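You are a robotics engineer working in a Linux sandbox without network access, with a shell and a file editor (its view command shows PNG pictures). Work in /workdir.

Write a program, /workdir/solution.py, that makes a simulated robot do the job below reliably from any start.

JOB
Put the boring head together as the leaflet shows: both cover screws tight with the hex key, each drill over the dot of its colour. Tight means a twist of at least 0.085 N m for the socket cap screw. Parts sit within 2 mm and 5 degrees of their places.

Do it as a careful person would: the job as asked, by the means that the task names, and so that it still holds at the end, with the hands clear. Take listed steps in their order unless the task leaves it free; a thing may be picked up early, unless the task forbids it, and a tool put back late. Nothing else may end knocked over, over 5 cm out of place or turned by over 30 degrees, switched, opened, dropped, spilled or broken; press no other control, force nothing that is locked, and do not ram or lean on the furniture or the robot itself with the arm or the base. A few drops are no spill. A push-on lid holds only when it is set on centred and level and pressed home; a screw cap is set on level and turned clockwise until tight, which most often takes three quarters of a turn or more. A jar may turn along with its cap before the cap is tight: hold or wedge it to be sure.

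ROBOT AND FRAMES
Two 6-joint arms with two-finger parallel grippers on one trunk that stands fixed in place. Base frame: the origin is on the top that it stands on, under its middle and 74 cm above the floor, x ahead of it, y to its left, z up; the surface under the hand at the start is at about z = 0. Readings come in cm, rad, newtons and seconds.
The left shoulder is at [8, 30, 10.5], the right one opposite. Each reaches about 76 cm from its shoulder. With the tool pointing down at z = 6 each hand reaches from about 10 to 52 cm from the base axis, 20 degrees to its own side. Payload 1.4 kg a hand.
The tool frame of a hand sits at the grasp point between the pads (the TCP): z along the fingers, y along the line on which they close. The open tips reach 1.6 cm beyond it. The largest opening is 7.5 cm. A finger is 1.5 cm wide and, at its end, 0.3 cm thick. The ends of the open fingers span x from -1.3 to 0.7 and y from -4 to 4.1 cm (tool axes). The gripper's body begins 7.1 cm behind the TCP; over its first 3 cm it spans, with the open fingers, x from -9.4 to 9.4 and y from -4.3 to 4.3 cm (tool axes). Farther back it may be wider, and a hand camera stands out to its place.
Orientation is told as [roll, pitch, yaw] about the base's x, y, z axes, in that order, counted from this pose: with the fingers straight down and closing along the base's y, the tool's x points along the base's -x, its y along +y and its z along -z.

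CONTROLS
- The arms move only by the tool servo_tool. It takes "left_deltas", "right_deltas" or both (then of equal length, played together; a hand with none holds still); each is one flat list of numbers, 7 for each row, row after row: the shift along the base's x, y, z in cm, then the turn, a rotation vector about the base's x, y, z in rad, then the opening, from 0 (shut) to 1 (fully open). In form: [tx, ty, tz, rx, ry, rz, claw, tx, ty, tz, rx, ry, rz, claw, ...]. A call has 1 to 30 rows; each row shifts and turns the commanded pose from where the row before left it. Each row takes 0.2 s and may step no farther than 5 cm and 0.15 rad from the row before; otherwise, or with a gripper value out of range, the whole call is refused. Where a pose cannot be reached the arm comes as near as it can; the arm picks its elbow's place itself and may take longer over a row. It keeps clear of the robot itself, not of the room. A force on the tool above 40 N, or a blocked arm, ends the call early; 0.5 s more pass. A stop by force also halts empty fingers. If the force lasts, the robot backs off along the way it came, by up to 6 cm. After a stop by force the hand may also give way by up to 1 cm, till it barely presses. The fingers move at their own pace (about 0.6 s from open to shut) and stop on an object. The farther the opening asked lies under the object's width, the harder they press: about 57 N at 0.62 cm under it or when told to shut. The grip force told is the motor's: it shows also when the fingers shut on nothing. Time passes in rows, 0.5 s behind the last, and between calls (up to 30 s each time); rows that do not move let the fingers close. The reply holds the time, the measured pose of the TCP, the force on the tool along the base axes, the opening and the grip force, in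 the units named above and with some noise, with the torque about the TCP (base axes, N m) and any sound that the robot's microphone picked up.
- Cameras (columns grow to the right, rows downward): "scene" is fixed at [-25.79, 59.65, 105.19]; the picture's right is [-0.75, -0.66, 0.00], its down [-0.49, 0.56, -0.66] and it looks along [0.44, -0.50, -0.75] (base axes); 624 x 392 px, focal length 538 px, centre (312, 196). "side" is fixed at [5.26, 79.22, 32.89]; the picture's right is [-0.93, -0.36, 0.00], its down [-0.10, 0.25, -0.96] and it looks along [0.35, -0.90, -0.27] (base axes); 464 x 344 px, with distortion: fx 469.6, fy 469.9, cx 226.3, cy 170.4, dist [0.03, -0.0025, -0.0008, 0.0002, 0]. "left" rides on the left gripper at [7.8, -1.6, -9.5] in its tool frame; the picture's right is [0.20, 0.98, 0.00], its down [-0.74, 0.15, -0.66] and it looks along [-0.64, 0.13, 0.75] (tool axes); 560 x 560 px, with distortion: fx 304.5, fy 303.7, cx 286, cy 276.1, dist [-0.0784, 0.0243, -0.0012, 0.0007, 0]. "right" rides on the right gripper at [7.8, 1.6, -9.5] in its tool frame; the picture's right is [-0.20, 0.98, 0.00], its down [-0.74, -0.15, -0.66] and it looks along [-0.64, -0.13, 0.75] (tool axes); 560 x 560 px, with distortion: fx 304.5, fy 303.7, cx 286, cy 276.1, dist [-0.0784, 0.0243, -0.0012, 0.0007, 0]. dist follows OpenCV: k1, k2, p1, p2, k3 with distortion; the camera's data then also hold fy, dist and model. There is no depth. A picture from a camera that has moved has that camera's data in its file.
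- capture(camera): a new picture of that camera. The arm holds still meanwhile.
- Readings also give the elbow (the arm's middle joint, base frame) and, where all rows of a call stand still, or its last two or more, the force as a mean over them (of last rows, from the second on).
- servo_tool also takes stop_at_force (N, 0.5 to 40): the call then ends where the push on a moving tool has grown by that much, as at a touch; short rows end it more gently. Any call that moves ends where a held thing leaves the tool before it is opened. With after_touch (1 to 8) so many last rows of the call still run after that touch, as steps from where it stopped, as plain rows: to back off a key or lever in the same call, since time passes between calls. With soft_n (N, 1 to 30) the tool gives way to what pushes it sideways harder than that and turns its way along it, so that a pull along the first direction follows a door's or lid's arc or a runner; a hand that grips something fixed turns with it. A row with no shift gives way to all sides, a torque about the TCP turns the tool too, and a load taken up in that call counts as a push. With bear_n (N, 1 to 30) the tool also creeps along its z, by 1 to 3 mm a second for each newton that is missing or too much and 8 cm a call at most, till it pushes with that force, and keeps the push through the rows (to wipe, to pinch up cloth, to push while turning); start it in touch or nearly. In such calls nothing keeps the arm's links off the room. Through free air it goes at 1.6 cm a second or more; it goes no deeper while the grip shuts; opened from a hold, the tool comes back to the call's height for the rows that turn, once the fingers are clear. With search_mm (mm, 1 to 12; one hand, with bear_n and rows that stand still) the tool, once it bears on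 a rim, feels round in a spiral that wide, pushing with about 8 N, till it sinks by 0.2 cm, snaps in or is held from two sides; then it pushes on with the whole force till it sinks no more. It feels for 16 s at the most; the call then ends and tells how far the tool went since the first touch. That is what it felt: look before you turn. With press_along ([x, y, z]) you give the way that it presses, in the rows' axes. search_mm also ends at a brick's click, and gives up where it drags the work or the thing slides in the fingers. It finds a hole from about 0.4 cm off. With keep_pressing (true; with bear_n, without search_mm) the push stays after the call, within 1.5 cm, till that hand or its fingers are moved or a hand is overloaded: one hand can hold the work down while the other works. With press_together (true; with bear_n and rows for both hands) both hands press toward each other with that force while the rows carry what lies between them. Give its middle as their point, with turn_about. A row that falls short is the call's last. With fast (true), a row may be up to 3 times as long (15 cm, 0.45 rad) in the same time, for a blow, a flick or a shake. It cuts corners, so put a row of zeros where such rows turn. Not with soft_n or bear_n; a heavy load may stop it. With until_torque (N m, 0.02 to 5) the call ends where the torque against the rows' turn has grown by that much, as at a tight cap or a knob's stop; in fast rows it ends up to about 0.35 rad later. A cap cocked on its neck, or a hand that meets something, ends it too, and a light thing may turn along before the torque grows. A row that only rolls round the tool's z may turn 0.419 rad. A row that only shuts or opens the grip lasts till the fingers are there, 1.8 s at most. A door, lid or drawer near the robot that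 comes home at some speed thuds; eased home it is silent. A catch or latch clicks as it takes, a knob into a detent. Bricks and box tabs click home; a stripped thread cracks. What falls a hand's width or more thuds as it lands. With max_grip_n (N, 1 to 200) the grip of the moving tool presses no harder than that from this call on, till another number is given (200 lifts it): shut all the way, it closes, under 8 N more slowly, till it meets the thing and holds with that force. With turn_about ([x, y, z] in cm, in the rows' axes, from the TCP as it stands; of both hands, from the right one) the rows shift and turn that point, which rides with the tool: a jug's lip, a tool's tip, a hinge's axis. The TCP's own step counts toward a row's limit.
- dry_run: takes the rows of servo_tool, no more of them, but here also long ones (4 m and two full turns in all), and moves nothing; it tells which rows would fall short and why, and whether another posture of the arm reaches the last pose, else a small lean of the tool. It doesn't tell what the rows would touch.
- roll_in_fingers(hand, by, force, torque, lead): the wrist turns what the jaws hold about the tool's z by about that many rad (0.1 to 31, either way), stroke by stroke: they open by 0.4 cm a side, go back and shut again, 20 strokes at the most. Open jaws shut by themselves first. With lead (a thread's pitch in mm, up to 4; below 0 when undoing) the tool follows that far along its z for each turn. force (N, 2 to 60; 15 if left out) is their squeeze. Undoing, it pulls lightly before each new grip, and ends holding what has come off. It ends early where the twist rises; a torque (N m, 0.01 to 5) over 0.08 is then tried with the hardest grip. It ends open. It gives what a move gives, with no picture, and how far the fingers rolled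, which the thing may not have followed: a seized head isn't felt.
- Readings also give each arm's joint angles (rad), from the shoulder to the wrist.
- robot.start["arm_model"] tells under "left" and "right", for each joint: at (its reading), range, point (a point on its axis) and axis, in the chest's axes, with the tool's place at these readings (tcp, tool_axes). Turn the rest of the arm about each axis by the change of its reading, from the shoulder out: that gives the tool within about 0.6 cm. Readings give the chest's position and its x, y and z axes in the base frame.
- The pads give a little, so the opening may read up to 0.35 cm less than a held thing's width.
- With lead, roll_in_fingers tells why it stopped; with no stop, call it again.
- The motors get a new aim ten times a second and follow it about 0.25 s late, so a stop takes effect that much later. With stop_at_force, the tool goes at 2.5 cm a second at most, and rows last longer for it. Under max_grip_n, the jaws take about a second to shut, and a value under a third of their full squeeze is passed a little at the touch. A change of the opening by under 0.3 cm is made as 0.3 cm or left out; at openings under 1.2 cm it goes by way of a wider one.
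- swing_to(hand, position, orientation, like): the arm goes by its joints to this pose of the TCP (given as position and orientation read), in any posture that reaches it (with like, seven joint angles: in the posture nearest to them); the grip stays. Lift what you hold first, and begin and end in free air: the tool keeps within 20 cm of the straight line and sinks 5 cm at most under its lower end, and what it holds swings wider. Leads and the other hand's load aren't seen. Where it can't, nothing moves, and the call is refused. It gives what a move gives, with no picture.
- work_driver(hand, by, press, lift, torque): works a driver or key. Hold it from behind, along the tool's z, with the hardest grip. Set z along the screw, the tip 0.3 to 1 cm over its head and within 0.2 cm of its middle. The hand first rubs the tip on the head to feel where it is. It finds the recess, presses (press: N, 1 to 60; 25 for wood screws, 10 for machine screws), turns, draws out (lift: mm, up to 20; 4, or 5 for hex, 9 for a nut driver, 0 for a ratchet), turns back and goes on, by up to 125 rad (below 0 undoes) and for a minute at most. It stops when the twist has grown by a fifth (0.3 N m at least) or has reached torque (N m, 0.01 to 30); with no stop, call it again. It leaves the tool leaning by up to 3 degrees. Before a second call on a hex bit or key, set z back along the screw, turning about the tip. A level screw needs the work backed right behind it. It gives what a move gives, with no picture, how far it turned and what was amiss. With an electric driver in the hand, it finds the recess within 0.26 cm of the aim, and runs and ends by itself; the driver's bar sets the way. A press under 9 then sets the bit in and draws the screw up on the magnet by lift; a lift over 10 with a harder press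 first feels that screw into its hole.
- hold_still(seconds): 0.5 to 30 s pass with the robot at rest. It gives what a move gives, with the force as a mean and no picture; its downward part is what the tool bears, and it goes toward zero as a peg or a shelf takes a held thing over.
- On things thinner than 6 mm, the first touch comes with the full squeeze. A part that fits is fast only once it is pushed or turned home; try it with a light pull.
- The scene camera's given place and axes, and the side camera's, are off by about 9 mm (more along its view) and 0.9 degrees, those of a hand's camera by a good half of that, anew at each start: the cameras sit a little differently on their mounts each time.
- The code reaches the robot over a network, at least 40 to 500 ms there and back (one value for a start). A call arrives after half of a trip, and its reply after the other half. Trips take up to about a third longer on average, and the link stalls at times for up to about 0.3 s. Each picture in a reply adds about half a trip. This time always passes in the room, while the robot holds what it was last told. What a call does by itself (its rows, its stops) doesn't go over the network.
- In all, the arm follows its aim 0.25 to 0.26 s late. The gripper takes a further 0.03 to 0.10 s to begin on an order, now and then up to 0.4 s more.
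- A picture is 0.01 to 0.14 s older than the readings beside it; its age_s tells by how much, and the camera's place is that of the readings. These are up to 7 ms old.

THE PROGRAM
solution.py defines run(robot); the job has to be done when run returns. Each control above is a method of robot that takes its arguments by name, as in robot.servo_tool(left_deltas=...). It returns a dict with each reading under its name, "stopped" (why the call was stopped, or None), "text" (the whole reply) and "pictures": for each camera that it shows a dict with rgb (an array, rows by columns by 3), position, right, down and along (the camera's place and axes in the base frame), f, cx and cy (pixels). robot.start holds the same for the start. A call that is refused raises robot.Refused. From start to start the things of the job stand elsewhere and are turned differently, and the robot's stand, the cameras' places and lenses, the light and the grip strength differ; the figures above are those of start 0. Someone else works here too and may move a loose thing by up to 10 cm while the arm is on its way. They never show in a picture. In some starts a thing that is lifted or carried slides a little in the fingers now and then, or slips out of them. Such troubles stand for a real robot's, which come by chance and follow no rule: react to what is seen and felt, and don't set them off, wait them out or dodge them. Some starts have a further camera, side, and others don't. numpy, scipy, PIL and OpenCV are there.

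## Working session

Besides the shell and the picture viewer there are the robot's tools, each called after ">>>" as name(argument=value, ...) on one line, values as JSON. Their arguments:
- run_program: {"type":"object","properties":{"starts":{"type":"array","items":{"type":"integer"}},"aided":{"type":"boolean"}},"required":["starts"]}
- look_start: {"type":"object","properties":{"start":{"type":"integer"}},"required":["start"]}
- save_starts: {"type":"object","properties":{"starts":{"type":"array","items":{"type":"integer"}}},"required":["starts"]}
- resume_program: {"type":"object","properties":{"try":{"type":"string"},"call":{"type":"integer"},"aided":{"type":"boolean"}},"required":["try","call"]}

Start 0 reads:
time_s: 0.0
left_position: [39.91, 29.73, 12.88]
left_orientation: [-0.007, -0.005, 0.003]
left_wrist_force: [-0.8, 0.2, -0.1]
left_torque: [-0.02, 0.02, 0.0]
left_gripper_width: 7.5
left_grip_force: 0.1
left_joint angles: [0.005, 0.433, 0.0, 1.281, 1.422, 1.564, 0.009]
left_elbow: [19.1, 29.91, 34.49]
right_position: [39.86, -29.73, 13.12]
right_orientation: [0.007, -0.004, -0.002]
right_wrist_force: [-0.2, -0.1, -0.1]
right_torque: [0.02, -0.01, -0.03]
right_gripper_width: 7.5
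right_grip_force: 0.0
right_joint angles: [0.005, 0.435, 0.0, 1.271, 1.435, 1.564, 0.007]
right_elbow: [19.1, -29.9, 34.5]
chest position: [-0.0, -0.01, 10.51]
chest axes: [[1.0, 0.0, 0.0], [0.0, 1.0, 0.0], [0.0, 0.0, 1.0]]
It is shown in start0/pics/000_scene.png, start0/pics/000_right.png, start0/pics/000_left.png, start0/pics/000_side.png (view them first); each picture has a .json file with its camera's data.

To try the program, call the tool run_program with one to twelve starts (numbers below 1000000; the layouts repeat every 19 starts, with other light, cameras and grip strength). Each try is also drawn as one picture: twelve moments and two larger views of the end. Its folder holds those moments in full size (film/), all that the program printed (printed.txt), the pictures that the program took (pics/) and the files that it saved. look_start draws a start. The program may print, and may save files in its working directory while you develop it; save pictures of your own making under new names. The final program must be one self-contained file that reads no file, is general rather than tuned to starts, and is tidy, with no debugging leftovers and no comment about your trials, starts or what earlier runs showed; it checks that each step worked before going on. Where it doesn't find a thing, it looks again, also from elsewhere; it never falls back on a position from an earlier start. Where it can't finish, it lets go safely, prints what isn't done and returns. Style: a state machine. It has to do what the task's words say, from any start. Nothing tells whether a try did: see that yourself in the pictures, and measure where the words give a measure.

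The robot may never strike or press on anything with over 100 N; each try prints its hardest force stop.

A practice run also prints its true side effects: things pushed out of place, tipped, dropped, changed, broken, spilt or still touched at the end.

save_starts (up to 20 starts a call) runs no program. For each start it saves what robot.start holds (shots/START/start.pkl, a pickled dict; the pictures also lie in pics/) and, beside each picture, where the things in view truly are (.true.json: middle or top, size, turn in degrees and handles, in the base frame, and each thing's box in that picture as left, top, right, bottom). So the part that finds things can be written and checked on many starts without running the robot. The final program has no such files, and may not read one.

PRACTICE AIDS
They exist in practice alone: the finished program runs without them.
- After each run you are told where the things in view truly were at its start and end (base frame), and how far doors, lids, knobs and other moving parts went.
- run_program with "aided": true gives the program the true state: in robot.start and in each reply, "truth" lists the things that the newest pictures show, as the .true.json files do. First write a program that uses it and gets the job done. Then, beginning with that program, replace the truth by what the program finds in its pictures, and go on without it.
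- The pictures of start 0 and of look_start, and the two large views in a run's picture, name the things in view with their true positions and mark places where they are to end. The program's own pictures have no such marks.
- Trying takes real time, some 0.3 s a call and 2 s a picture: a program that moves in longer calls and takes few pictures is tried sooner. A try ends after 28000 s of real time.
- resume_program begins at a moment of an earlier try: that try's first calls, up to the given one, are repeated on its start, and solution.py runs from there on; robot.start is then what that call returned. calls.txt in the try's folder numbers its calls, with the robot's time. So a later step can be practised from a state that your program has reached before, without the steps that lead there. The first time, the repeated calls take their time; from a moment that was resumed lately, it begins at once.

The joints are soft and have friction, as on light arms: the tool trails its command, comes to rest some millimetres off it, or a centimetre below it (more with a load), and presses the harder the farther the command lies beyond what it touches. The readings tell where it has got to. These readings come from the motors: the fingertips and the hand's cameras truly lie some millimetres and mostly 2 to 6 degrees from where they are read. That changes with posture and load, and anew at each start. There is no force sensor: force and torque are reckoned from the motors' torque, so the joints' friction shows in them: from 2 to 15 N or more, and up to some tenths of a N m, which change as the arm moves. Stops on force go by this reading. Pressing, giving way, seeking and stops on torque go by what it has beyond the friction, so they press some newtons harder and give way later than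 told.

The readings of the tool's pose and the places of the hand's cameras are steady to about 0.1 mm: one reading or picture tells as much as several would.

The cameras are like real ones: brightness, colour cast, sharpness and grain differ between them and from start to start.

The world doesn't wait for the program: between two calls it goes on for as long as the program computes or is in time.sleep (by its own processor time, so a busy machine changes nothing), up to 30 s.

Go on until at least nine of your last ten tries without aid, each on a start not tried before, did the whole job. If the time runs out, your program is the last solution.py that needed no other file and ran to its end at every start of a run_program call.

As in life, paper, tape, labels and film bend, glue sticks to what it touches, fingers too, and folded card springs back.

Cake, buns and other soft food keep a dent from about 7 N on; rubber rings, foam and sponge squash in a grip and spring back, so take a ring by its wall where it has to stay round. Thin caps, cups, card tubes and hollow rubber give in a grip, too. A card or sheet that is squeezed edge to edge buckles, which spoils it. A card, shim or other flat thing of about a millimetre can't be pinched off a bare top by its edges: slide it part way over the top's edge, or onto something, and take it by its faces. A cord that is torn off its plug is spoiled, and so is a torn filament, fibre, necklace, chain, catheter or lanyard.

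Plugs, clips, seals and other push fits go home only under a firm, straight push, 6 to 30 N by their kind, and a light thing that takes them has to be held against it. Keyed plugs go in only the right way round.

```bash
cd /workdir; ls -laR . | head -100; nproc; free -g; python3 -V; pip list 2>/dev/null
```

```text
.:
total 16
drwxr-xr-x  4 agent agent 4096 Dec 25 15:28 .
drwxr-xr-x 22 root  root  4096 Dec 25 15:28 ..
drwxr-xr-x  2 agent agent 4096 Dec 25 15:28 pics
drwxr-xr-x  3 agent agent 4096 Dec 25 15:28 start0

./pics:
total 8
drwxr-xr-x 2 agent agent 4096 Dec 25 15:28 .
drwxr-xr-x 4 agent agent 4096 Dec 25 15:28 ..

./start0:
total 12
drwxr-xr-x 3 agent agent 4096 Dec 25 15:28 .
drwxr-xr-x 4 agent agent 4096 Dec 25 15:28 ..
drwxr-xr-x 2 agent agent 4096 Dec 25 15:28 pics

./start0/pics:
total 1532
drwxr-xr-x 2 agent agent   4096 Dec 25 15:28 .
drwxr-xr-x 3 agent agent   4096 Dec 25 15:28 ..
-rw-r--r-- 1 agent agent    273 Jan  1  1970 000_left.json
-rw-r--r-- 1 agent agent 464298 Jan  1  1970 000_left.png
-rw-r--r-- 1 agent agent    272 Jan  1  1970 000_right.json
-rw-r--r-- 1 agent agent 366484 Jan  1  1970 000_right.png
-rw-r--r-- 1 agent agent    195 Jan  1  1970 000_scene.json
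-rw-r--r-- 1 agent agent 430345 Jan  1  1970 000_scene.png
-rw-r--r-- 1 agent agent    271 Jan  1  1970 000_side.json
-rw-r--r-- 1 agent agent 271466 Jan  1  1970 000_side.png
2
               total        used        free      shared  buff/cache   available
Mem:               3           0           3           0           0           3
Swap:              0           0           0
Python 3.13.15
```

View /workdir/start0/pics/000_scene.png

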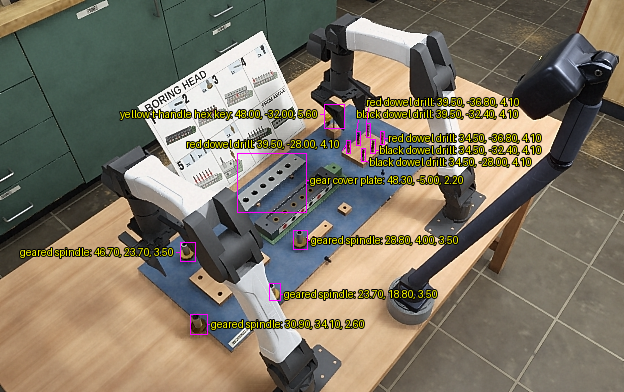

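View /workdir/start0/pics/000_right.png

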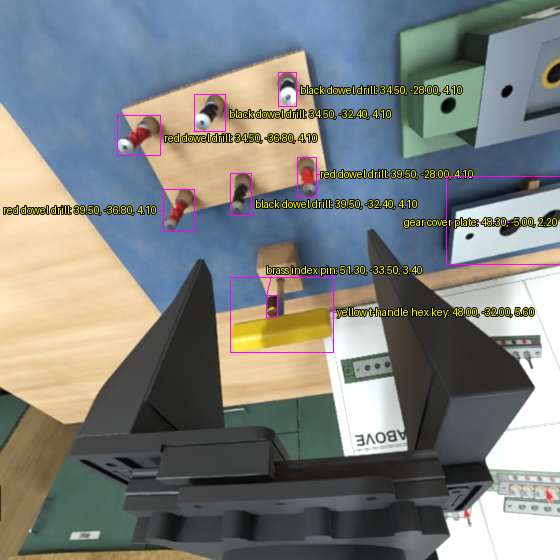

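View /workdir/start0/pics/000_left.png

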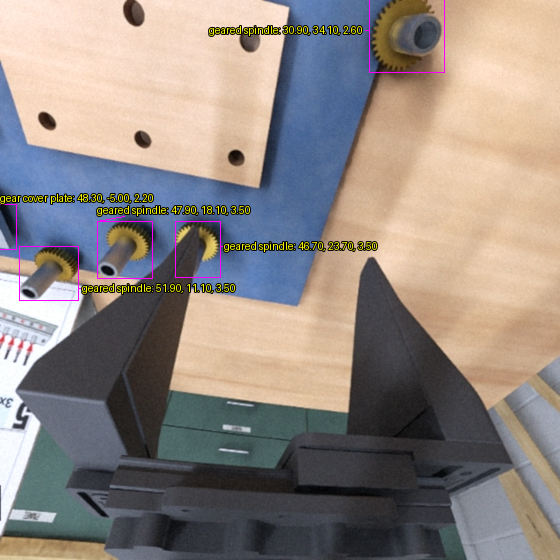

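View /workdir/start0/pics/000_side.png

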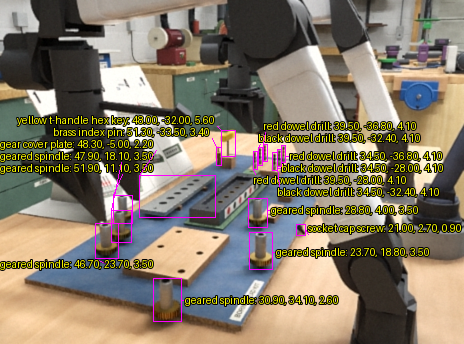

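>>> save_starts(starts=[0,1,2,3,4,5,6,7,8,9,10,11,12,13,14,15,16,17,18])

```text
shots/0: start.pkl, pics/000_scene.true.json, pics/000_right.true.json, pics/000_left.true.json, pics/000_side.true.json
shots/1: start.pkl, pics/000_scene.true.json, pics/000_right.true.json, pics/000_left.true.json, pics/000_side.true.json
shots/2: start.pkl, pics/000_scene.true.json, pics/000_right.true.json, pics/000_left.true.json, pics/000_side.true.json
shots/3: start.pkl, pics/000_scene.true.json, pics/000_right.true.json, pics/000_left.true.json, pics/000_side.true.json
shots/4: start.pkl, pics/000_scene.true.json, pics/000_right.true.json, pics/000_left.true.json, pics/000_side.true.json
shots/5: start.pkl, pics/000_scene.true.json, pics/000_right.true.json, pics/000_left.true.json, pics/000_side.true.json
shots/6: start.pkl, pics/000_scene.true.json, pics/000_right.true.json, pics/000_left.true.json, pics/000_side.true.json
shots/7: start.pkl, pics/000_scene.true.json, pics/000_right.true.json, pics/000_left.true.json, pics/000_side.true.json
shots/8: start.pkl, pics/000_scene.true.json, pics/000_right.true.json, pics/000_left.true.json, pics/000_side.true.json
shots/9: start.pkl, pics/000_scene.true.json, pics/000_right.true.json, pics/000_left.true.json, pics/000_side.true.json
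shots/10: start.pkl, pics/000_scene.true.json, pics/000_right.true.json, pics/000_left.true.json, pics/000_side.true.json
shots/11: start.pkl, pics/000_scene.true.json, pics/000_right.true.json, pics/000_left.true.json, pics/000_side.true.json
shots/12: start.pkl, pics/000_scene.true.json, pics/000_right.true.json, pics/000_left.true.json, pics/000_side.true.json
shots/13: start.pkl, pics/000_scene.true.json, pics/000_right.true.json, pics/000_left.true.json, pics/000_side.true.json
shots/14: start.pkl, pics/000_scene.true.json, pics/000_right.true.json, pics/000_left.true.json, pics/000_side.true.json
shots/15: start.pkl, pics/000_scene.true.json, pics/000_right.true.json, pics/000_left.true.json, pics/000_side.true.json
shots/16: start.pkl, pics/000_scene.true.json, pics/000_right.true.json, pics/000_left.true.json, pics/000_side.true.json
shots/17: start.pkl, pics/000_scene.true.json, pics/000_right.true.json, pics/000_left.true.json, pics/000_side.true.json
shots/18: start.pkl, pics/000_scene.true.json, pics/000_right.true.json, pics/000_left.true.json, pics/000_side.true.json
```

```bash
cd /workdir; ls shots/0 shots/0/pics; cat shots/0/pics/000_scene.true.json; echo; python3 -c "
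import pickle
s=pickle.load(open('shots/0/start.pkl','rb'))
for k,v in s.items():
    if k=='pictures':
        for c,p in v.items(): print(c,{a:(b if a!='rgb' else b.shape) for a,b in p.items()})
    else: print(k,v)
"
```

```text
shots/0:
pics
start.pkl

shots/0/pics:
000_left.json
000_left.png
000_left.true.json
000_right.json
000_right.png
000_right.true.json
000_scene.json
000_scene.png
000_scene.true.json
000_side.json
000_side.png
000_side.true.json
{"time_s": 0.0, "things": [{"name": "geared spindle", "centre": [51.9, 11.1, 3.5], "size": [3.2, 3.2, 5.2], "yaw": -155.0, "tilt": 0, "foot_top_z": [0.9, 6.1]}, {"name": "red dowel drill", "centre": [39.5, -28.0, 4.1], "size": [1.0, 1.0, 5.7], "yaw": -90.0, "tilt": 0, "foot_top_z": [1.2, 6.9], "box": [346, 140, 350, 153]}, {"name": "geared spindle", "centre": [46.7, 23.7, 3.5], "size": [3.2, 3.2, 5.2], "yaw": -168.0, "tilt": 0, "foot_top_z": [0.9, 6.1], "box": [180, 242, 195, 261]}, {"name": "black dowel drill", "centre": [39.5, -32.4, 4.1], "size": [1.0, 1.0, 5.7], "yaw": -90.0, "tilt": 0, "foot_top_z": [1.2, 6.9], "box": [356, 131, 360, 145]}, {"name": "geared spindle", "centre": [47.9, 18.1, 3.5], "size": [3.2, 3.2, 5.2], "yaw": -51.0, "tilt": 0, "foot_top_z": [0.9, 6.1]}, {"name": "red dowel drill", "centre": [34.5, -36.8, 4.1], "size": [1.0, 1.0, 5.7], "yaw": -90.0, "tilt": 0, "foot_top_z": [1.2, 6.9], "box": [380, 131, 384, 144]}, {"name": "geared spindle", "centre": [23.7, 18.8, 3.5], "size": [3.2, 3.2, 5.2], "yaw": -110.0, "tilt": 0, "foot_top_z": [0.9, 6.1], "box": [269, 283, 280, 300]}, {"name": "black dowel drill", "centre": [34.5, -28.0, 4.1], "size": [1.0, 1.0, 5.7], "yaw": -90.0, "tilt": 0, "foot_top_z": [1.2, 6.9], "box": [361, 148, 365, 161]}, {"name": "geared spindle", "centre": [30.9, 34.1, 2.6], "size":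 [3.2, 3.2, 5.2], "yaw": 104.0, "tilt": 0, "foot_top_z": [0.0, 5.2], "box": [190, 314, 207, 334]}, {"name": "red dowel drill", "centre": [39.5, -36.8, 4.1], "size": [1.0, 1.0, 5.7], "yaw": -90.0, "tilt": 0, "foot_top_z": [1.2, 6.9], "box": [366, 123, 370, 137]}, {"name": "geared spindle", "centre": [28.8, 4.0, 3.5], "size": [3.2, 3.2, 5.2], "yaw": -7.0, "tilt": 0, "foot_top_z": [0.9, 6.1], "box": [293, 230, 307, 249]}, {"name": "black dowel drill", "centre": [34.5, -32.4, 4.1], "size": [1.0, 1.0, 5.7], "yaw": -90.0, "tilt": 0, "foot_top_z": [1.2, 6.9], "box": [370, 139, 375, 153]}, {"name": "gear cover plate", "centre": [48.3, -5.0, 2.2], "size": [25.0, 5.4, 0.8], "yaw": -89.0, "tilt": 0, "foot_top_z": [1.8, 2.6], "box": [237, 153, 306, 212]}, {"name": "brass index pin", "centre": [51.3, -33.5, 3.4], "size": [1.4, 1.4, 4.9], "yaw": 82.0, "tilt": 0, "foot_top_z": [0.9, 5.8]}, {"name": "socket cap screw", "centre": [21.0, 2.7, 0.9], "size": [1.0, 1.0, 2.0], "yaw": -176.0, "tilt": 39, "foot_top_z": [-0.3, 2.1]}, {"name": "yellow t-handle hex key", "centre": [48.0, -32.0, 5.6], "size": [7.2, 1.6, 9.0], "yaw": -90.0, "tilt": 0, "foot_top_z": [1.1, 10.1], "box": [324, 104, 344, 128]}]}
stopped None
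text time_s: 0.0
left_position: [39.91, 29.73, 12.88]
left_orientation: [-0.007, -0.005, 0.003]
left_wrist_force: [-0.8, 0.2, -0.1]
left_torque: [-0.02, 0.02, 0.0]
left_gripper_width: 7.5
left_grip_force: 0.1
left_joint angles: [0.005, 0.433, 0.0, 1.281, 1.422, 1.564, 0.009]
left_elbow: [19.1, 29.91, 34.49]
right_position: [39.86, -29.73, 13.12]
right_orientation: [0.007, -0.004, -0.002]
right_wrist_force: [-0.2, -0.1, -0.1]
right_torque: [0.02, -0.01, -0.03]
right_gripper_width: 7.5
right_grip_force: 0.0
right_joint angles: [0.005, 0.435, 0.0, 1.271, 1.435, 1.564, 0.007]
right_elbow: [19.1, -29.9, 34.5]
chest position: [-0.0, -0.01, 10.51]
chest axes: [[1.0, 0.0, 0.0], [0.0, 1.0, 0.0], [0.0, 0.0, 1.0]]
time_s 0.0
left_position [39.91, 29.73, 12.88]
left_orientation [-0.007, -0.005, 0.003]
left_wrist_force [-0.8, 0.2, -0.1]
left_torque [-0.02, 0.02, 0.0]
left_gripper_width 7.5
left_grip_force 0.1
left_joint angles [0.005, 0.433, 0.0, 1.281, 1.422, 1.564, 0.009]
left_elbow [19.1, 29.91, 34.49]
right_position [39.86, -29.73, 13.12]
right_orientation [0.007, -0.004, -0.002]
right_wrist_force [-0.2, -0.1, -0.1]
right_torque [0.02, -0.01, -0.03]
right_gripper_width 7.5
right_grip_force 0.0
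right_joint angles [0.005, 0.435, 0.0, 1.271, 1.435, 1.564, 0.007]
right_elbow [19.1, -29.9, 34.5]
chest position [-0.0, -0.01, 10.51]
chest axes [[1.0, 0.0, 0.0], [0.0, 1.0, 0.0], [0.0, 0.0, 1.0]]
scene {'position': array([-25.79,  59.65, 105.19]), 'right': array([-0.7516, -0.6596,  0.    ]), 'down': array([-0.4941,  0.563 , -0.6625]), 'along': array([ 0.437 , -0.4979, -0.749 ]), 'f': 538.5, 'cx': 312.0, 'cy': 196.0, 'age_s': 0.099, 'rgb': (392, 624, 3)}
right {'position': array([ 32.04, -28.15,  22.42]), 'right': array([0.2067, 0.9784, 0.0066]), 'down': array([ 0.736 , -0.16  ,  0.6578]), 'along': array([ 0.6446, -0.131 , -0.7532]), 'f': 304.5, 'cx': 286.0, 'cy': 276.1, 'fy': 303.7, 'dist': array([-0.0784,  0.0243, -0.0012,  0.0007,  0.    ]), 'model': 'radial', 'age_s': 0.044, 'rgb': (560, 560, 3)}
left {'position': array([32.13, 28.06, 22.4 ]), 'right': array([-0.2056,  0.9786, -0.0071]), 'down': array([0.7344, 0.1591, 0.6598]), 'along': array([ 0.6468,  0.1304, -0.7514]), 'f': 304.5, 'cx': 286.0, 'cy': 276.1, 'fy': 303.7, 'dist': array([-0.0784,  0.0243, -0.0012,  0.0007,  0.    ]), 'model': 'radial', 'age_s': 0.03, 'rgb': (560, 560, 3)}
side {'position': array([ 5.26, 79.22, 32.89]), 'right': array([-0.9335, -0.3587,  0.    ]), 'down': array([-0.0967,  0.2517, -0.963 ]), 'along': array([ 0.3454, -0.8989, -0.2696]), 'f': 469.6, 'cx': 226.3, 'cy': 170.4, 'fy': 469.9, 'dist': array([ 0.03  , -0.0025, -0.0008,  0.0002,  0.    ]), 'model': 'radial', 'age_s': 0.084, 'rgb': (344, 464, 3)}
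arm_model {'left': {'at': [0.00436, 0.43197, 0.0, 1.28125, 1.42244, 1.56469, 0.00873], 'range': [[-2.58309, 3.01942], [-1.53589, 2.05949], [0.0, 0.0], [0.03491, 3.05433], [-1.53589, 1.53589], [0.03491, 3.10669], [-2.05949, 2.05949]], 'point': [[6.0, 30.0, -4.09], [8.0, 29.99, 0.0], [8.0, 29.99, 0.0], [19.05, 29.94, 23.98], [44.16, 29.83, 26.44], [48.15, 29.81, 19.06], [44.22, 29.81, 15.51]], 'axis': [[0.0, 0.0, -1.0], [0.0044, 1.0, 0.0], [0.0, 0.0, 0.0], [0.0044, 1.0, 0.0], [0.0044, 1.0, 0.0], [1.0, -0.0044, 0.0059], [-0.0058, 0.0062, 1.0]], 'slides': [False, False, False, False, False, False, False], 'tcp': [39.9, 29.71, 2.39], 'tool_axes': [[-1.0, -0.0043, -0.0058], [-0.0043, 1.0, -0.0062], [0.0058, -0.0062, -1.0]]}, 'right': {'at': [0.00436, 0.43389, 0.0, 1.27025, 1.43414, 1.56451, 0.00681], 'range': [[-2.58309, 3.01942], [-1.53589, 2.05949], [0.0, 0.0], [0.03491, 3.05433], [-1.53589, 1.53589], [0.03491, 3.10669], [-2.05949, 2.05949]], 'point': [[6.0, -30.0, -4.09], [8.0, -29.99, 0.0], [8.0, -29.99, 0.0], [19.1, -29.94, 23.96], [44.18, -29.83, 26.65], [48.15, -29.82, 19.26], [44.21, -29.81, 15.72]], 'axis': [[0.0, 0.0, 1.0], [-0.0044, 1.0, 0.0], [0.0, 0.0, 0.0], [-0.0044, 1.0, 0.0], [-0.0044, 1.0, 0.0], [-1.0, -0.0044, -0.0033], [0.0033, 0.0063, -1.0]], 'slides': [False, False, False, False, False, False, False], 'tcp': [39.86, -29.72, 2.6], 'tool_axes': [[-1.0, 0.0024, -0.0033], [0.0023, 1.0, 0.0063], [0.0033, 0.0063, -1.0]]}}
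```

```bash
cd /workdir; mkdir -p v; python3 -c "
import cv2, numpy as np
ims=[cv2.imread(f'shots/{i}/pics/000_scene.png') for i in range(19)]
print([i.shape for i in ims])
im=ims[0]
cv2.imwrite('v/a.png',cv2.resize(im[20:370,100:470],None,fx=4,fy=4,interpolation=cv2.INTER_CUBIC))
"
```

```text
[(392, 624, 3), (392, 624, 3), (392, 624, 3), (392, 624, 3), (392, 624, 3), (392, 624, 3), (392, 624, 3), (392, 624, 3), (392, 624, 3), (392, 624, 3), (392, 624, 3), (392, 624, 3), (392, 624, 3), (392, 624, 3), (392, 624, 3), (392, 624, 3), (392, 624, 3), (392, 624, 3), (392, 624, 3)]
```

View /workdir/v/a.png

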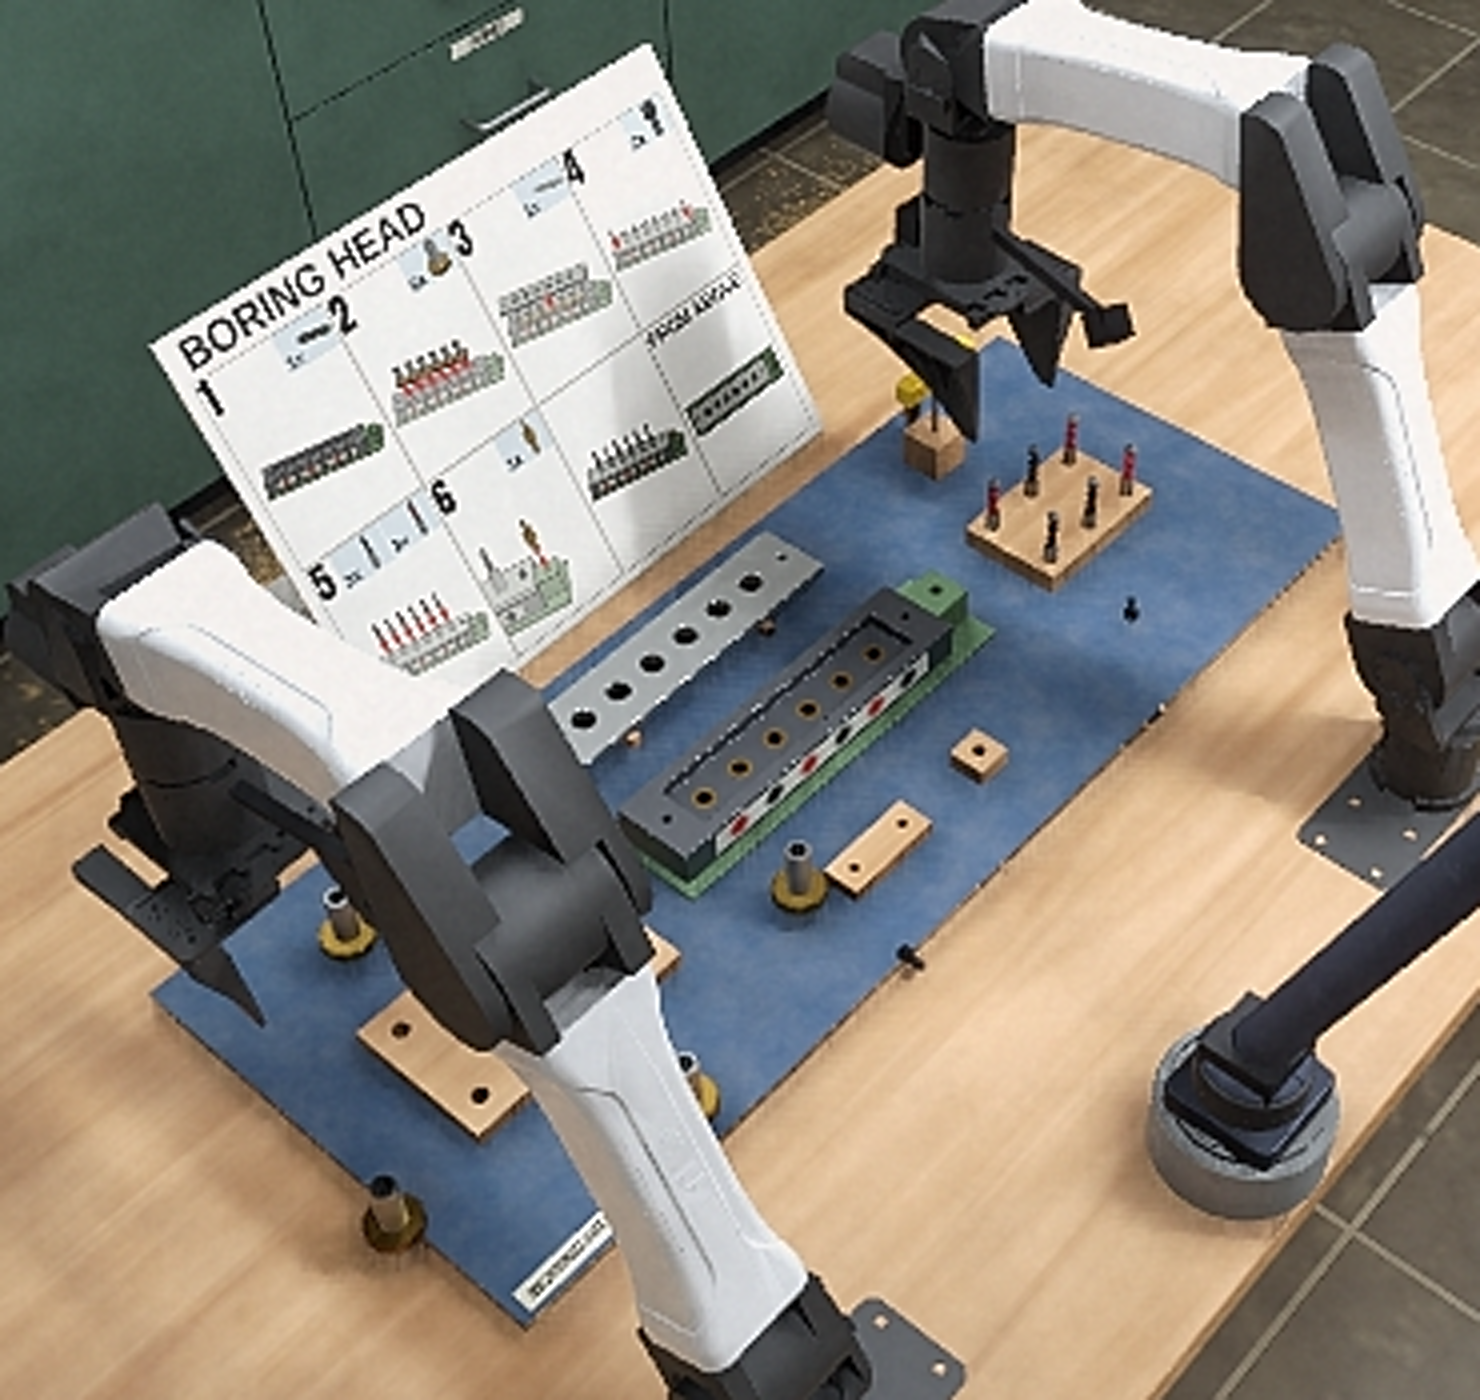

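```bash
cd /workdir; python3 -c "
import cv2, numpy as np
ims=[cv2.imread(f'shots/{i}/pics/000_scene.png') for i in range(19)]
ims.append(ims[0]*0)
for k in range(0,20,9):
    s=ims[k:k+9]
    while len(s)<9: s.append(ims[0]*0)
    cv2.imwrite(f'v/s{k}.png',np.vstack([np.hstack(s[r*3:r*3+3]) for r in range(3)]))
"
python3 -c "
import json,glob
for i in range(19):
    seen={}
    for f in glob.glob(f'/workdir/shots/{i}/pics/*.true.json'):
        for t in json.load(open(f))['things']:
            seen[(t['name'],tuple(t['centre']))]=t
    print('START',i)
    for k in sorted(seen):
        t=seen[k]; print('  ',t['name'],t['centre'],t['size'],t['yaw'],t['tilt'],t['foot_top_z'],{a:b for a,b in t.items() if a not in ('name','centre','size','yaw','tilt','foot_top_z','box')})
" > v/all.txt; head -150 v/all.txt
```

```text
START 0
   black dowel drill [34.5, -32.4, 4.1] [1.0, 1.0, 5.7] -90.0 0 [1.2, 6.9] {}
   black dowel drill [34.5, -28.0, 4.1] [1.0, 1.0, 5.7] -90.0 0 [1.2, 6.9] {}
   black dowel drill [39.5, -32.4, 4.1] [1.0, 1.0, 5.7] -90.0 0 [1.2, 6.9] {}
   brass index pin [51.3, -33.5, 3.4] [1.4, 1.4, 4.9] 82.0 0 [0.9, 5.8] {}
   gear cover plate [48.3, -5.0, 2.2] [25.0, 5.4, 0.8] -89.0 0 [1.8, 2.6] {}
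   geared spindle [23.7, 18.8, 3.5] [3.2, 3.2, 5.2] -110.0 0 [0.9, 6.1] {}
   geared spindle [28.8, 4.0, 3.5] [3.2, 3.2, 5.2] -7.0 0 [0.9, 6.1] {}
   geared spindle [30.9, 34.1, 2.6] [3.2, 3.2, 5.2] 104.0 0 [0.0, 5.2] {}
   geared spindle [46.7, 23.7, 3.5] [3.2, 3.2, 5.2] -168.0 0 [0.9, 6.1] {}
   geared spindle [47.9, 18.1, 3.5] [3.2, 3.2, 5.2] -51.0 0 [0.9, 6.1] {}
   geared spindle [51.9, 11.1, 3.5] [3.2, 3.2, 5.2] -155.0 0 [0.9, 6.1] {}
   red dowel drill [34.5, -36.8, 4.1] [1.0, 1.0, 5.7] -90.0 0 [1.2, 6.9] {}
   red dowel drill [39.5, -36.8, 4.1] [1.0, 1.0, 5.7] -90.0 0 [1.2, 6.9] {}
   red dowel drill [39.5, -28.0, 4.1] [1.0, 1.0, 5.7] -90.0 0 [1.2, 6.9] {}
   socket cap screw [21.0, 2.7, 0.9] [1.0, 1.0, 2.0] -176.0 39 [-0.3, 2.1] {}
   yellow t-handle hex key [48.0, -32.0, 5.6] [7.2, 1.6, 9.0] -90.0 0 [1.1, 10.1] {}
START 1
   black dowel drill [34.5, -22.4, 4.1] [1.0, 1.0, 5.7] -90.0 0 [1.2, 6.9] {}
   black dowel drill [34.5, -18.0, 4.1] [1.0, 1.0, 5.7] -90.0 0 [1.2, 6.9] {}
   black dowel drill [39.5, -22.4, 4.1] [1.0, 1.0, 5.7] -90.0 0 [1.2, 6.9] {}
   brass index pin [51.0, -18.6, 3.4] [1.4, 1.4, 4.9] -84.0 0 [0.9, 5.8] {}
   gear cover plate [48.3, 5.0, 2.2] [25.0, 5.4, 0.8] -89.0 0 [1.8, 2.6] {}
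   geared spindle [21.7, 1.5, 3.5] [3.2, 3.2, 5.2] 57.0 0 [0.9, 6.1] {}
   geared spindle [25.4, 25.1, 3.5] [3.2, 3.2, 5.2] -30.0 0 [0.9, 6.1] {}
   geared spindle [41.2, 40.4, 3.5] [3.2, 3.2, 5.2] -74.0 0 [0.9, 6.1] {}
   geared spindle [43.6, 32.2, 3.5] [3.2, 3.2, 5.2] 45.0 0 [0.9, 6.1] {}
   geared spindle [49.0, 34.8, 3.5] [3.2, 3.2, 5.2] -94.0 0 [0.9, 6.1] {}
   geared spindle [49.2, 26.2, 3.5] [3.2, 3.2, 5.2] 23.0 0 [0.9, 6.1] {}
   red dowel drill [34.5, -26.8, 4.1] [1.0, 1.0, 5.7] -90.0 0 [1.2, 6.9] {}
   red dowel drill [39.5, -26.8, 4.1] [1.0, 1.0, 5.7] -90.0 0 [1.2, 6.9] {}
   red dowel drill [39.5, -18.0, 4.1] [1.0, 1.0, 5.7] -90.0 0 [1.2, 6.9] {}
   socket cap screw [24.1, 33.0, 1.3] [1.0, 1.0, 2.0] 137.0 80 [0.5, 2.1] {}
   socket cap screw [32.9, -12.8, 1.3] [1.0, 1.0, 2.0] 125.0 80 [0.5, 2.1] {}
START 2
   black dowel drill [34.5, -22.4, 4.1] [1.0, 1.0, 5.7] -90.0 0 [1.2, 6.9] {}
   black dowel drill [34.5, -18.0, 4.1] [1.0, 1.0, 5.7] -90.0 0 [1.2, 6.9] {}
   black dowel drill [39.5, -22.4, 4.1] [1.0, 1.0, 5.7] -90.0 0 [1.2, 6.9] {}
   brass index pin [26.4, 20.4, 3.4] [1.4, 1.4, 4.9] -5.0 0 [0.9, 5.8] {}
   gear cover plate [48.3, 5.0, 2.2] [25.0, 5.4, 0.8] -89.0 0 [1.8, 2.6] {}
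   geared spindle [22.1, 2.7, 3.5] [3.2, 3.2, 5.2] -29.0 0 [0.9, 6.1] {}
   geared spindle [26.3, 16.2, 3.5] [3.2, 3.2, 5.2] -18.0 0 [0.9, 6.1] {}
   geared spindle [38.9, 41.6, 3.5] [3.2, 3.2, 5.2] 27.0 0 [0.9, 6.1] {}
   geared spindle [45.8, 36.6, 3.5] [3.2, 3.2, 5.2] -171.0 0 [0.9, 6.1] {}
   geared spindle [46.4, 20.8, 3.5] [3.2, 3.2, 5.2] 102.0 0 [0.9, 6.1] {}
   geared spindle [52.2, 29.6, 3.5] [3.2, 3.2, 5.2] 167.0 0 [0.9, 6.1] {}
   red dowel drill [34.5, -26.8, 4.1] [1.0, 1.0, 5.7] -90.0 0 [1.2, 6.9] {}
   red dowel drill [39.5, -26.8, 4.1] [1.0, 1.0, 5.7] -90.0 0 [1.2, 6.9] {}
   red dowel drill [39.5, -18.0, 4.1] [1.0, 1.0, 5.7] -90.0 0 [1.2, 6.9] {}
   socket cap screw [24.2, 29.3, 1.3] [1.0, 1.0, 2.0] 88.0 80 [0.5, 2.1] {}
   socket cap screw [49.3, -16.3, 1.3] [1.0, 1.0, 2.0] -6.0 80 [0.5, 2.1] {}
START 3
   black dowel drill [29.5, -22.4, 4.1] [1.0, 1.0, 5.7] -90.0 0 [1.2, 6.9] {}
   black dowel drill [29.5, -18.0, 4.1] [1.0, 1.0, 5.7] -90.0 0 [1.2, 6.9] {}
   black dowel drill [34.5, -22.4, 4.1] [1.0, 1.0, 5.7] -90.0 0 [1.2, 6.9] {}
   brass index pin [17.6, 13.8, 3.4] [1.4, 1.4, 4.9] 12.0 0 [0.9, 5.8] {}
   gear cover plate [43.3, 5.0, 2.2] [25.0, 5.4, 0.8] -89.0 0 [1.8, 2.6] {}
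   geared spindle [16.6, 32.3, 3.5] [3.2, 3.2, 5.2] 171.0 0 [0.9, 6.1] {}
   geared spindle [18.2, 21.3, 3.5] [3.2, 3.2, 5.2] 65.0 0 [0.9, 6.1] {}
   geared spindle [21.6, 14.2, 3.5] [3.2, 3.2, 5.2] 78.0 0 [0.9, 6.1] {}
   geared spindle [39.9, 29.7, 3.5] [3.2, 3.2, 5.2] -78.0 0 [0.9, 6.1] {}
   geared spindle [40.6, 22.2, 3.5] [3.2, 3.2, 5.2] -77.0 0 [0.9, 6.1] {}
   geared spindle [44.8, 36.0, 3.5] [3.2, 3.2, 5.2] -28.0 0 [0.9, 6.1] {}
   red dowel drill [29.5, -26.8, 4.1] [1.0, 1.0, 5.7] -90.0 0 [1.2, 6.9] {}
   red dowel drill [34.5, -26.8, 4.1] [1.0, 1.0, 5.7] -90.0 0 [1.2, 6.9] {}
   red dowel drill [34.5, -18.0, 4.1] [1.0, 1.0, 5.7] -90.0 0 [1.2, 6.9] {}
   socket cap screw [18.6, 1.0, 1.3] [1.0, 1.0, 2.0] -141.0 80 [0.5, 2.1] {}
   socket cap screw [19.7, 3.8, 1.3] [1.0, 1.0, 2.0] 54.0 80 [0.5, 2.1] {}
START 4
   black dowel drill [29.5, -37.4, 4.1] [1.0, 1.0, 5.7] -90.0 0 [1.2, 6.9] {}
   black dowel drill [29.5, -33.0, 4.1] [1.0, 1.0, 5.7] -90.0 0 [1.2, 6.9] {}
   black dowel drill [34.5, -37.4, 4.1] [1.0, 1.0, 5.7] -90.0 0 [1.2, 6.9] {}
   brass index pin [30.5, -29.2, 3.4] [1.4, 1.4, 4.9] -68.0 0 [0.9, 5.8] {}
   gear cover plate [43.3, -10.0, 2.2] [25.0, 5.4, 0.8] -89.0 0 [1.8, 2.6] {}
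   geared spindle [17.5, -8.0, 3.5] [3.2, 3.2, 5.2] -64.0 0 [0.9, 6.1] {}
   geared spindle [17.5, 3.9, 3.5] [3.2, 3.2, 5.2] -92.0 0 [0.9, 6.1] {}
   geared spindle [26.2, 24.8, 3.5] [3.2, 3.2, 5.2] -92.0 0 [0.9, 6.1] {}
   geared spindle [38.8, 6.1, 3.5] [3.2, 3.2, 5.2] -88.0 0 [0.9, 6.1] {}
   geared spindle [44.8, 20.7, 3.5] [3.2, 3.2, 5.2] -167.0 0 [0.9, 6.1] {}
   geared spindle [46.0, 6.4, 3.5] [3.2, 3.2, 5.2] 138.0 0 [0.9, 6.1] {}
   red dowel drill [29.5, -41.8, 4.1] [1.0, 1.0, 5.7] -90.0 0 [1.2, 6.9] {}
   red dowel drill [34.5, -41.8, 4.1] [1.0, 1.0, 5.7] -90.0 0 [1.2, 6.9] {}
   red dowel drill [34.5, -33.0, 4.1] [1.0, 1.0, 5.7] -90.0 0 [1.2, 6.9] {}
   socket cap screw [23.9, 13.5, 1.3] [1.0, 1.0, 2.0] 133.0 80 [0.5, 2.1] {}
   socket cap screw [25.7, -4.0, 1.3] [1.0, 1.0, 2.0] -70.0 80 [0.5, 2.1] {}
START 5
   black dowel drill [34.5, -27.4, 4.1] [1.0, 1.0, 5.7] -90.0 0 [1.2, 6.9] {}
   black dowel drill [34.5, -23.0, 4.1] [1.0, 1.0, 5.7] -90.0 0 [1.2, 6.9] {}
   black dowel drill [39.5, -27.4, 4.1] [1.0, 1.0, 5.7] -90.0 0 [1.2, 6.9] {}
   brass index pin [31.4, -17.6, 3.4] [1.4, 1.4, 4.9] -171.0 0 [0.9, 5.8] {}
   gear cover plate [48.3, 0.0, 2.2] [25.0, 5.4, 0.8] -89.0 0 [1.8, 2.6] {}
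   geared spindle [23.7, 18.2, 3.5] [3.2, 3.2, 5.2] 54.0 0 [0.9, 6.1] {}
   geared spindle [27.4, 26.3, 3.5] [3.2, 3.2, 5.2] -143.0 0 [0.9, 6.1] {}
   geared spindle [30.3, -12.0, 3.5] [3.2, 3.2, 5.2] 171.0 0 [0.9, 6.1] {}
   geared spindle [44.1, 31.1, 3.5] [3.2, 3.2, 5.2] -156.0 0 [0.9, 6.1] {}
   geared spindle [51.6, 27.8, 3.5] [3.2, 3.2, 5.2] -2.0 0 [0.9, 6.1] {}
   geared spindle [51.7, 19.6, 3.5] [3.2, 3.2, 5.2] 179.0 0 [0.9, 6.1] {}
   red dowel drill [34.5, -31.8, 4.1] [1.0, 1.0, 5.7] -90.0 0 [1.2, 6.9] {}
   red dowel drill [39.5, -31.8, 4.1] [1.0, 1.0, 5.7] -90.0 0 [1.2, 6.9] {}
   red dowel drill [39.5, -23.0, 4.1] [1.0, 1.0, 5.7] -90.0 0 [1.2, 6.9] {}
   socket cap screw [27.4, -1.7, 1.3] [1.0, 1.0, 2.0] -145.0 80 [0.5, 2.1] {}
   socket cap screw [34.8, -19.0, 1.3] [1.0, 1.0, 2.0] -131.0 80 [0.5, 2.1] {}
START 6
   black dowel drill [34.5, -22.4, 4.1] [1.0, 1.0, 5.7] -90.0 0 [1.2, 6.9] {}
   black dowel drill [34.5, -18.0, 4.1] [1.0, 1.0, 5.7] -90.0 0 [1.2, 6.9] {}
   black dowel drill [39.5, -22.4, 4.1] [1.0, 1.0, 5.7] -90.0 0 [1.2, 6.9] {}
   brass index pin [29.3, -25.4, 3.4] [1.4, 1.4, 4.9] 166.0 0 [0.9, 5.8] {}
   gear cover plate [48.3, 5.0, 2.2] [25.0, 5.4, 0.8] -89.0 0 [1.8, 2.6] {}
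   geared spindle [24.3, 18.8, 3.5] [3.2, 3.2, 5.2] -117.0 0 [0.9, 6.1] {}
   geared spindle [31.9, 42.7, 3.5] [3.2, 3.2, 5.2] -39.0 0 [0.9, 6.1] {}
   geared spindle [43.0, 43.4, 3.5] [3.2, 3.2, 5.2] 9.0 0 [0.9, 6.1] {}
   geared spindle [46.0, 36.0, 3.5] [3.2, 3.2, 5.2] -159.0 0 [0.9, 6.1] {}
   geared spindle [49.0, 24.7, 3.5] [3.2, 3.2, 5.2] -5.0 0 [0.9, 6.1] {}
   geared spindle [49.1, 30.7, 3.5] [3.2, 3.2, 5.2] 161.0 0 [0.9, 6.1] {}
   red dowel drill [34.5, -26.8, 4.1] [1.0, 1.0, 5.7] -90.0 0 [1.2, 6.9] {}
   red dowel drill [39.5, -26.8, 4.1] [1.0, 1.0, 5.7] -90.0 0 [1.2, 6.9] {}
   red dowel drill [39.5, -18.0, 4.1] [1.0, 1.0, 5.7] -90.0 0 [1.2, 6.9] {}
   socket cap screw [30.2, -6.6, 1.3] [1.0, 1.0, 2.0] -178.0 80 [0.5, 2.1] {}
   socket cap screw [36.3, -15.1, 1.3] [1.0, 1.0, 2.0] -163.0 80 [0.5, 2.1] {}
START 7
   black dowel drill [29.5, -32.4, 4.1] [1.0, 1.0, 5.7] -90.0 0 [1.2, 6.9] {}
   black dowel drill [29.5, -28.0, 4.1] [1.0, 1.0, 5.7] -90.0 0 [1.2, 6.9] {}
   black dowel drill [34.5, -32.4, 4.1] [1.0, 1.0, 5.7] -90.0 0 [1.2, 6.9] {}
   brass index pin [37.8, -34.7, 3.4] [1.4, 1.4, 4.9] 130.0 0 [0.9, 5.8] {}
   gear cover plate [43.3, -5.0, 2.2] [25.0, 5.4, 0.8] -89.0 0 [1.8, 2.6] {}
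   geared spindle [17.6, 5.9, 3.5] [3.2, 3.2, 5.2] 55.0 0 [0.9, 6.1] {}
   geared spindle [17.7, -3.4, 3.5] [3.2, 3.2, 5.2] -88.0 0 [0.9, 6.1] {}
   geared spindle [40.1, 23.1, 3.5] [3.2, 3.2, 5.2] 15.0 0 [0.9, 6.1] {}
   geared spindle [40.6, 32.5, 3.5] [3.2, 3.2, 5.2] -174.0 0 [0.9, 6.1] {}
   geared spindle [45.0, 14.3, 3.5] [3.2, 3.2, 5.2] 54.0 0 [0.9, 6.1] {}
   geared spindle [46.0, 23.8, 3.5] [3.2, 3.2, 5.2] -110.0 0 [0.9, 6.1] {}
   red dowel drill [29.5, -36.8, 4.1] [1.0, 1.0, 5.7] -90.0 0 [1.2, 6.9] {}
   red dowel drill [34.5, -36.8, 4.1] [1.0, 1.0, 5.7] -90.0 0 [1.2, 6.9] {}
   red dowel drill [34.5, -28.0, 4.1] [1.0, 1.0, 5.7] -90.0 0 [1.2, 6.9] {}
   socket cap screw [42.5, -26.4, 1.3] [1.0, 1.0, 2.0] -51.0 80 [0.5, 2.1] {}
   yellow t-handle hex key [43.0, -32.0, 5.6] [7.2, 1.6, 9.0] -90.0 0 [1.1, 10.1] {}
START 8
   black dowel drill [34.5, -22.4, 4.1] [1.0, 1.0, 5.7] -90.0 0 [1.2, 6.9] {}
   black dowel drill [34.5, -18.0, 4.1] [1.0, 1.0, 5.7] -90.0 0 [1.2, 6.9] {}
   black dowel drill [39.5, -22.4, 4.1] [1.0, 1.0, 5.7] -90.0 0 [1.2, 6.9] {}
   boring head housing [37.5, 3.5, 2.5] [29.4, 7.6, 3.2] -90.0 0 [0.9, 4.1] {}
   brass index pin [29.4, 15.1, 3.4] [1.4, 1.4, 4.9] -174.0 0 [0.9, 5.8] {}
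   gear cover plate [48.3, 5.0, 2.2] [25.0, 5.4, 0.8] -89.0 0 [1.8, 2.6] {}
   geared spindle [28.0, 29.5, 3.5] [3.2, 3.2, 5.2] -150.0 0 [0.9, 6.1] {}
   geared spindle [29.1, 20.4, 3.5] [3.2, 3.2, 5.2] -54.0 0 [0.9, 6.1] {}
   geared spindle [39.5, 36.0, 3.7] [3.2, 3.2, 5.2] -90.0 0 [1.1, 6.3] {}
   geared spindle [40.2, 42.6, 3.5] [3.2, 3.2, 5.2] 171.0 0 [0.9, 6.1] {}
   geared spindle [45.2, 31.2, 3.5] [3.2, 3.2, 5.2] -63.0 0 [0.9, 6.1] {}
   geared spindle [46.4, 36.9, 3.5] [3.2, 3.2, 5.2] 20.0 0 [0.9, 6.1] {}
   red dowel drill [34.5, -26.8, 4.1] [1.0, 1.0, 5.7] -90.0 0 [1.2, 6.9] {}
```

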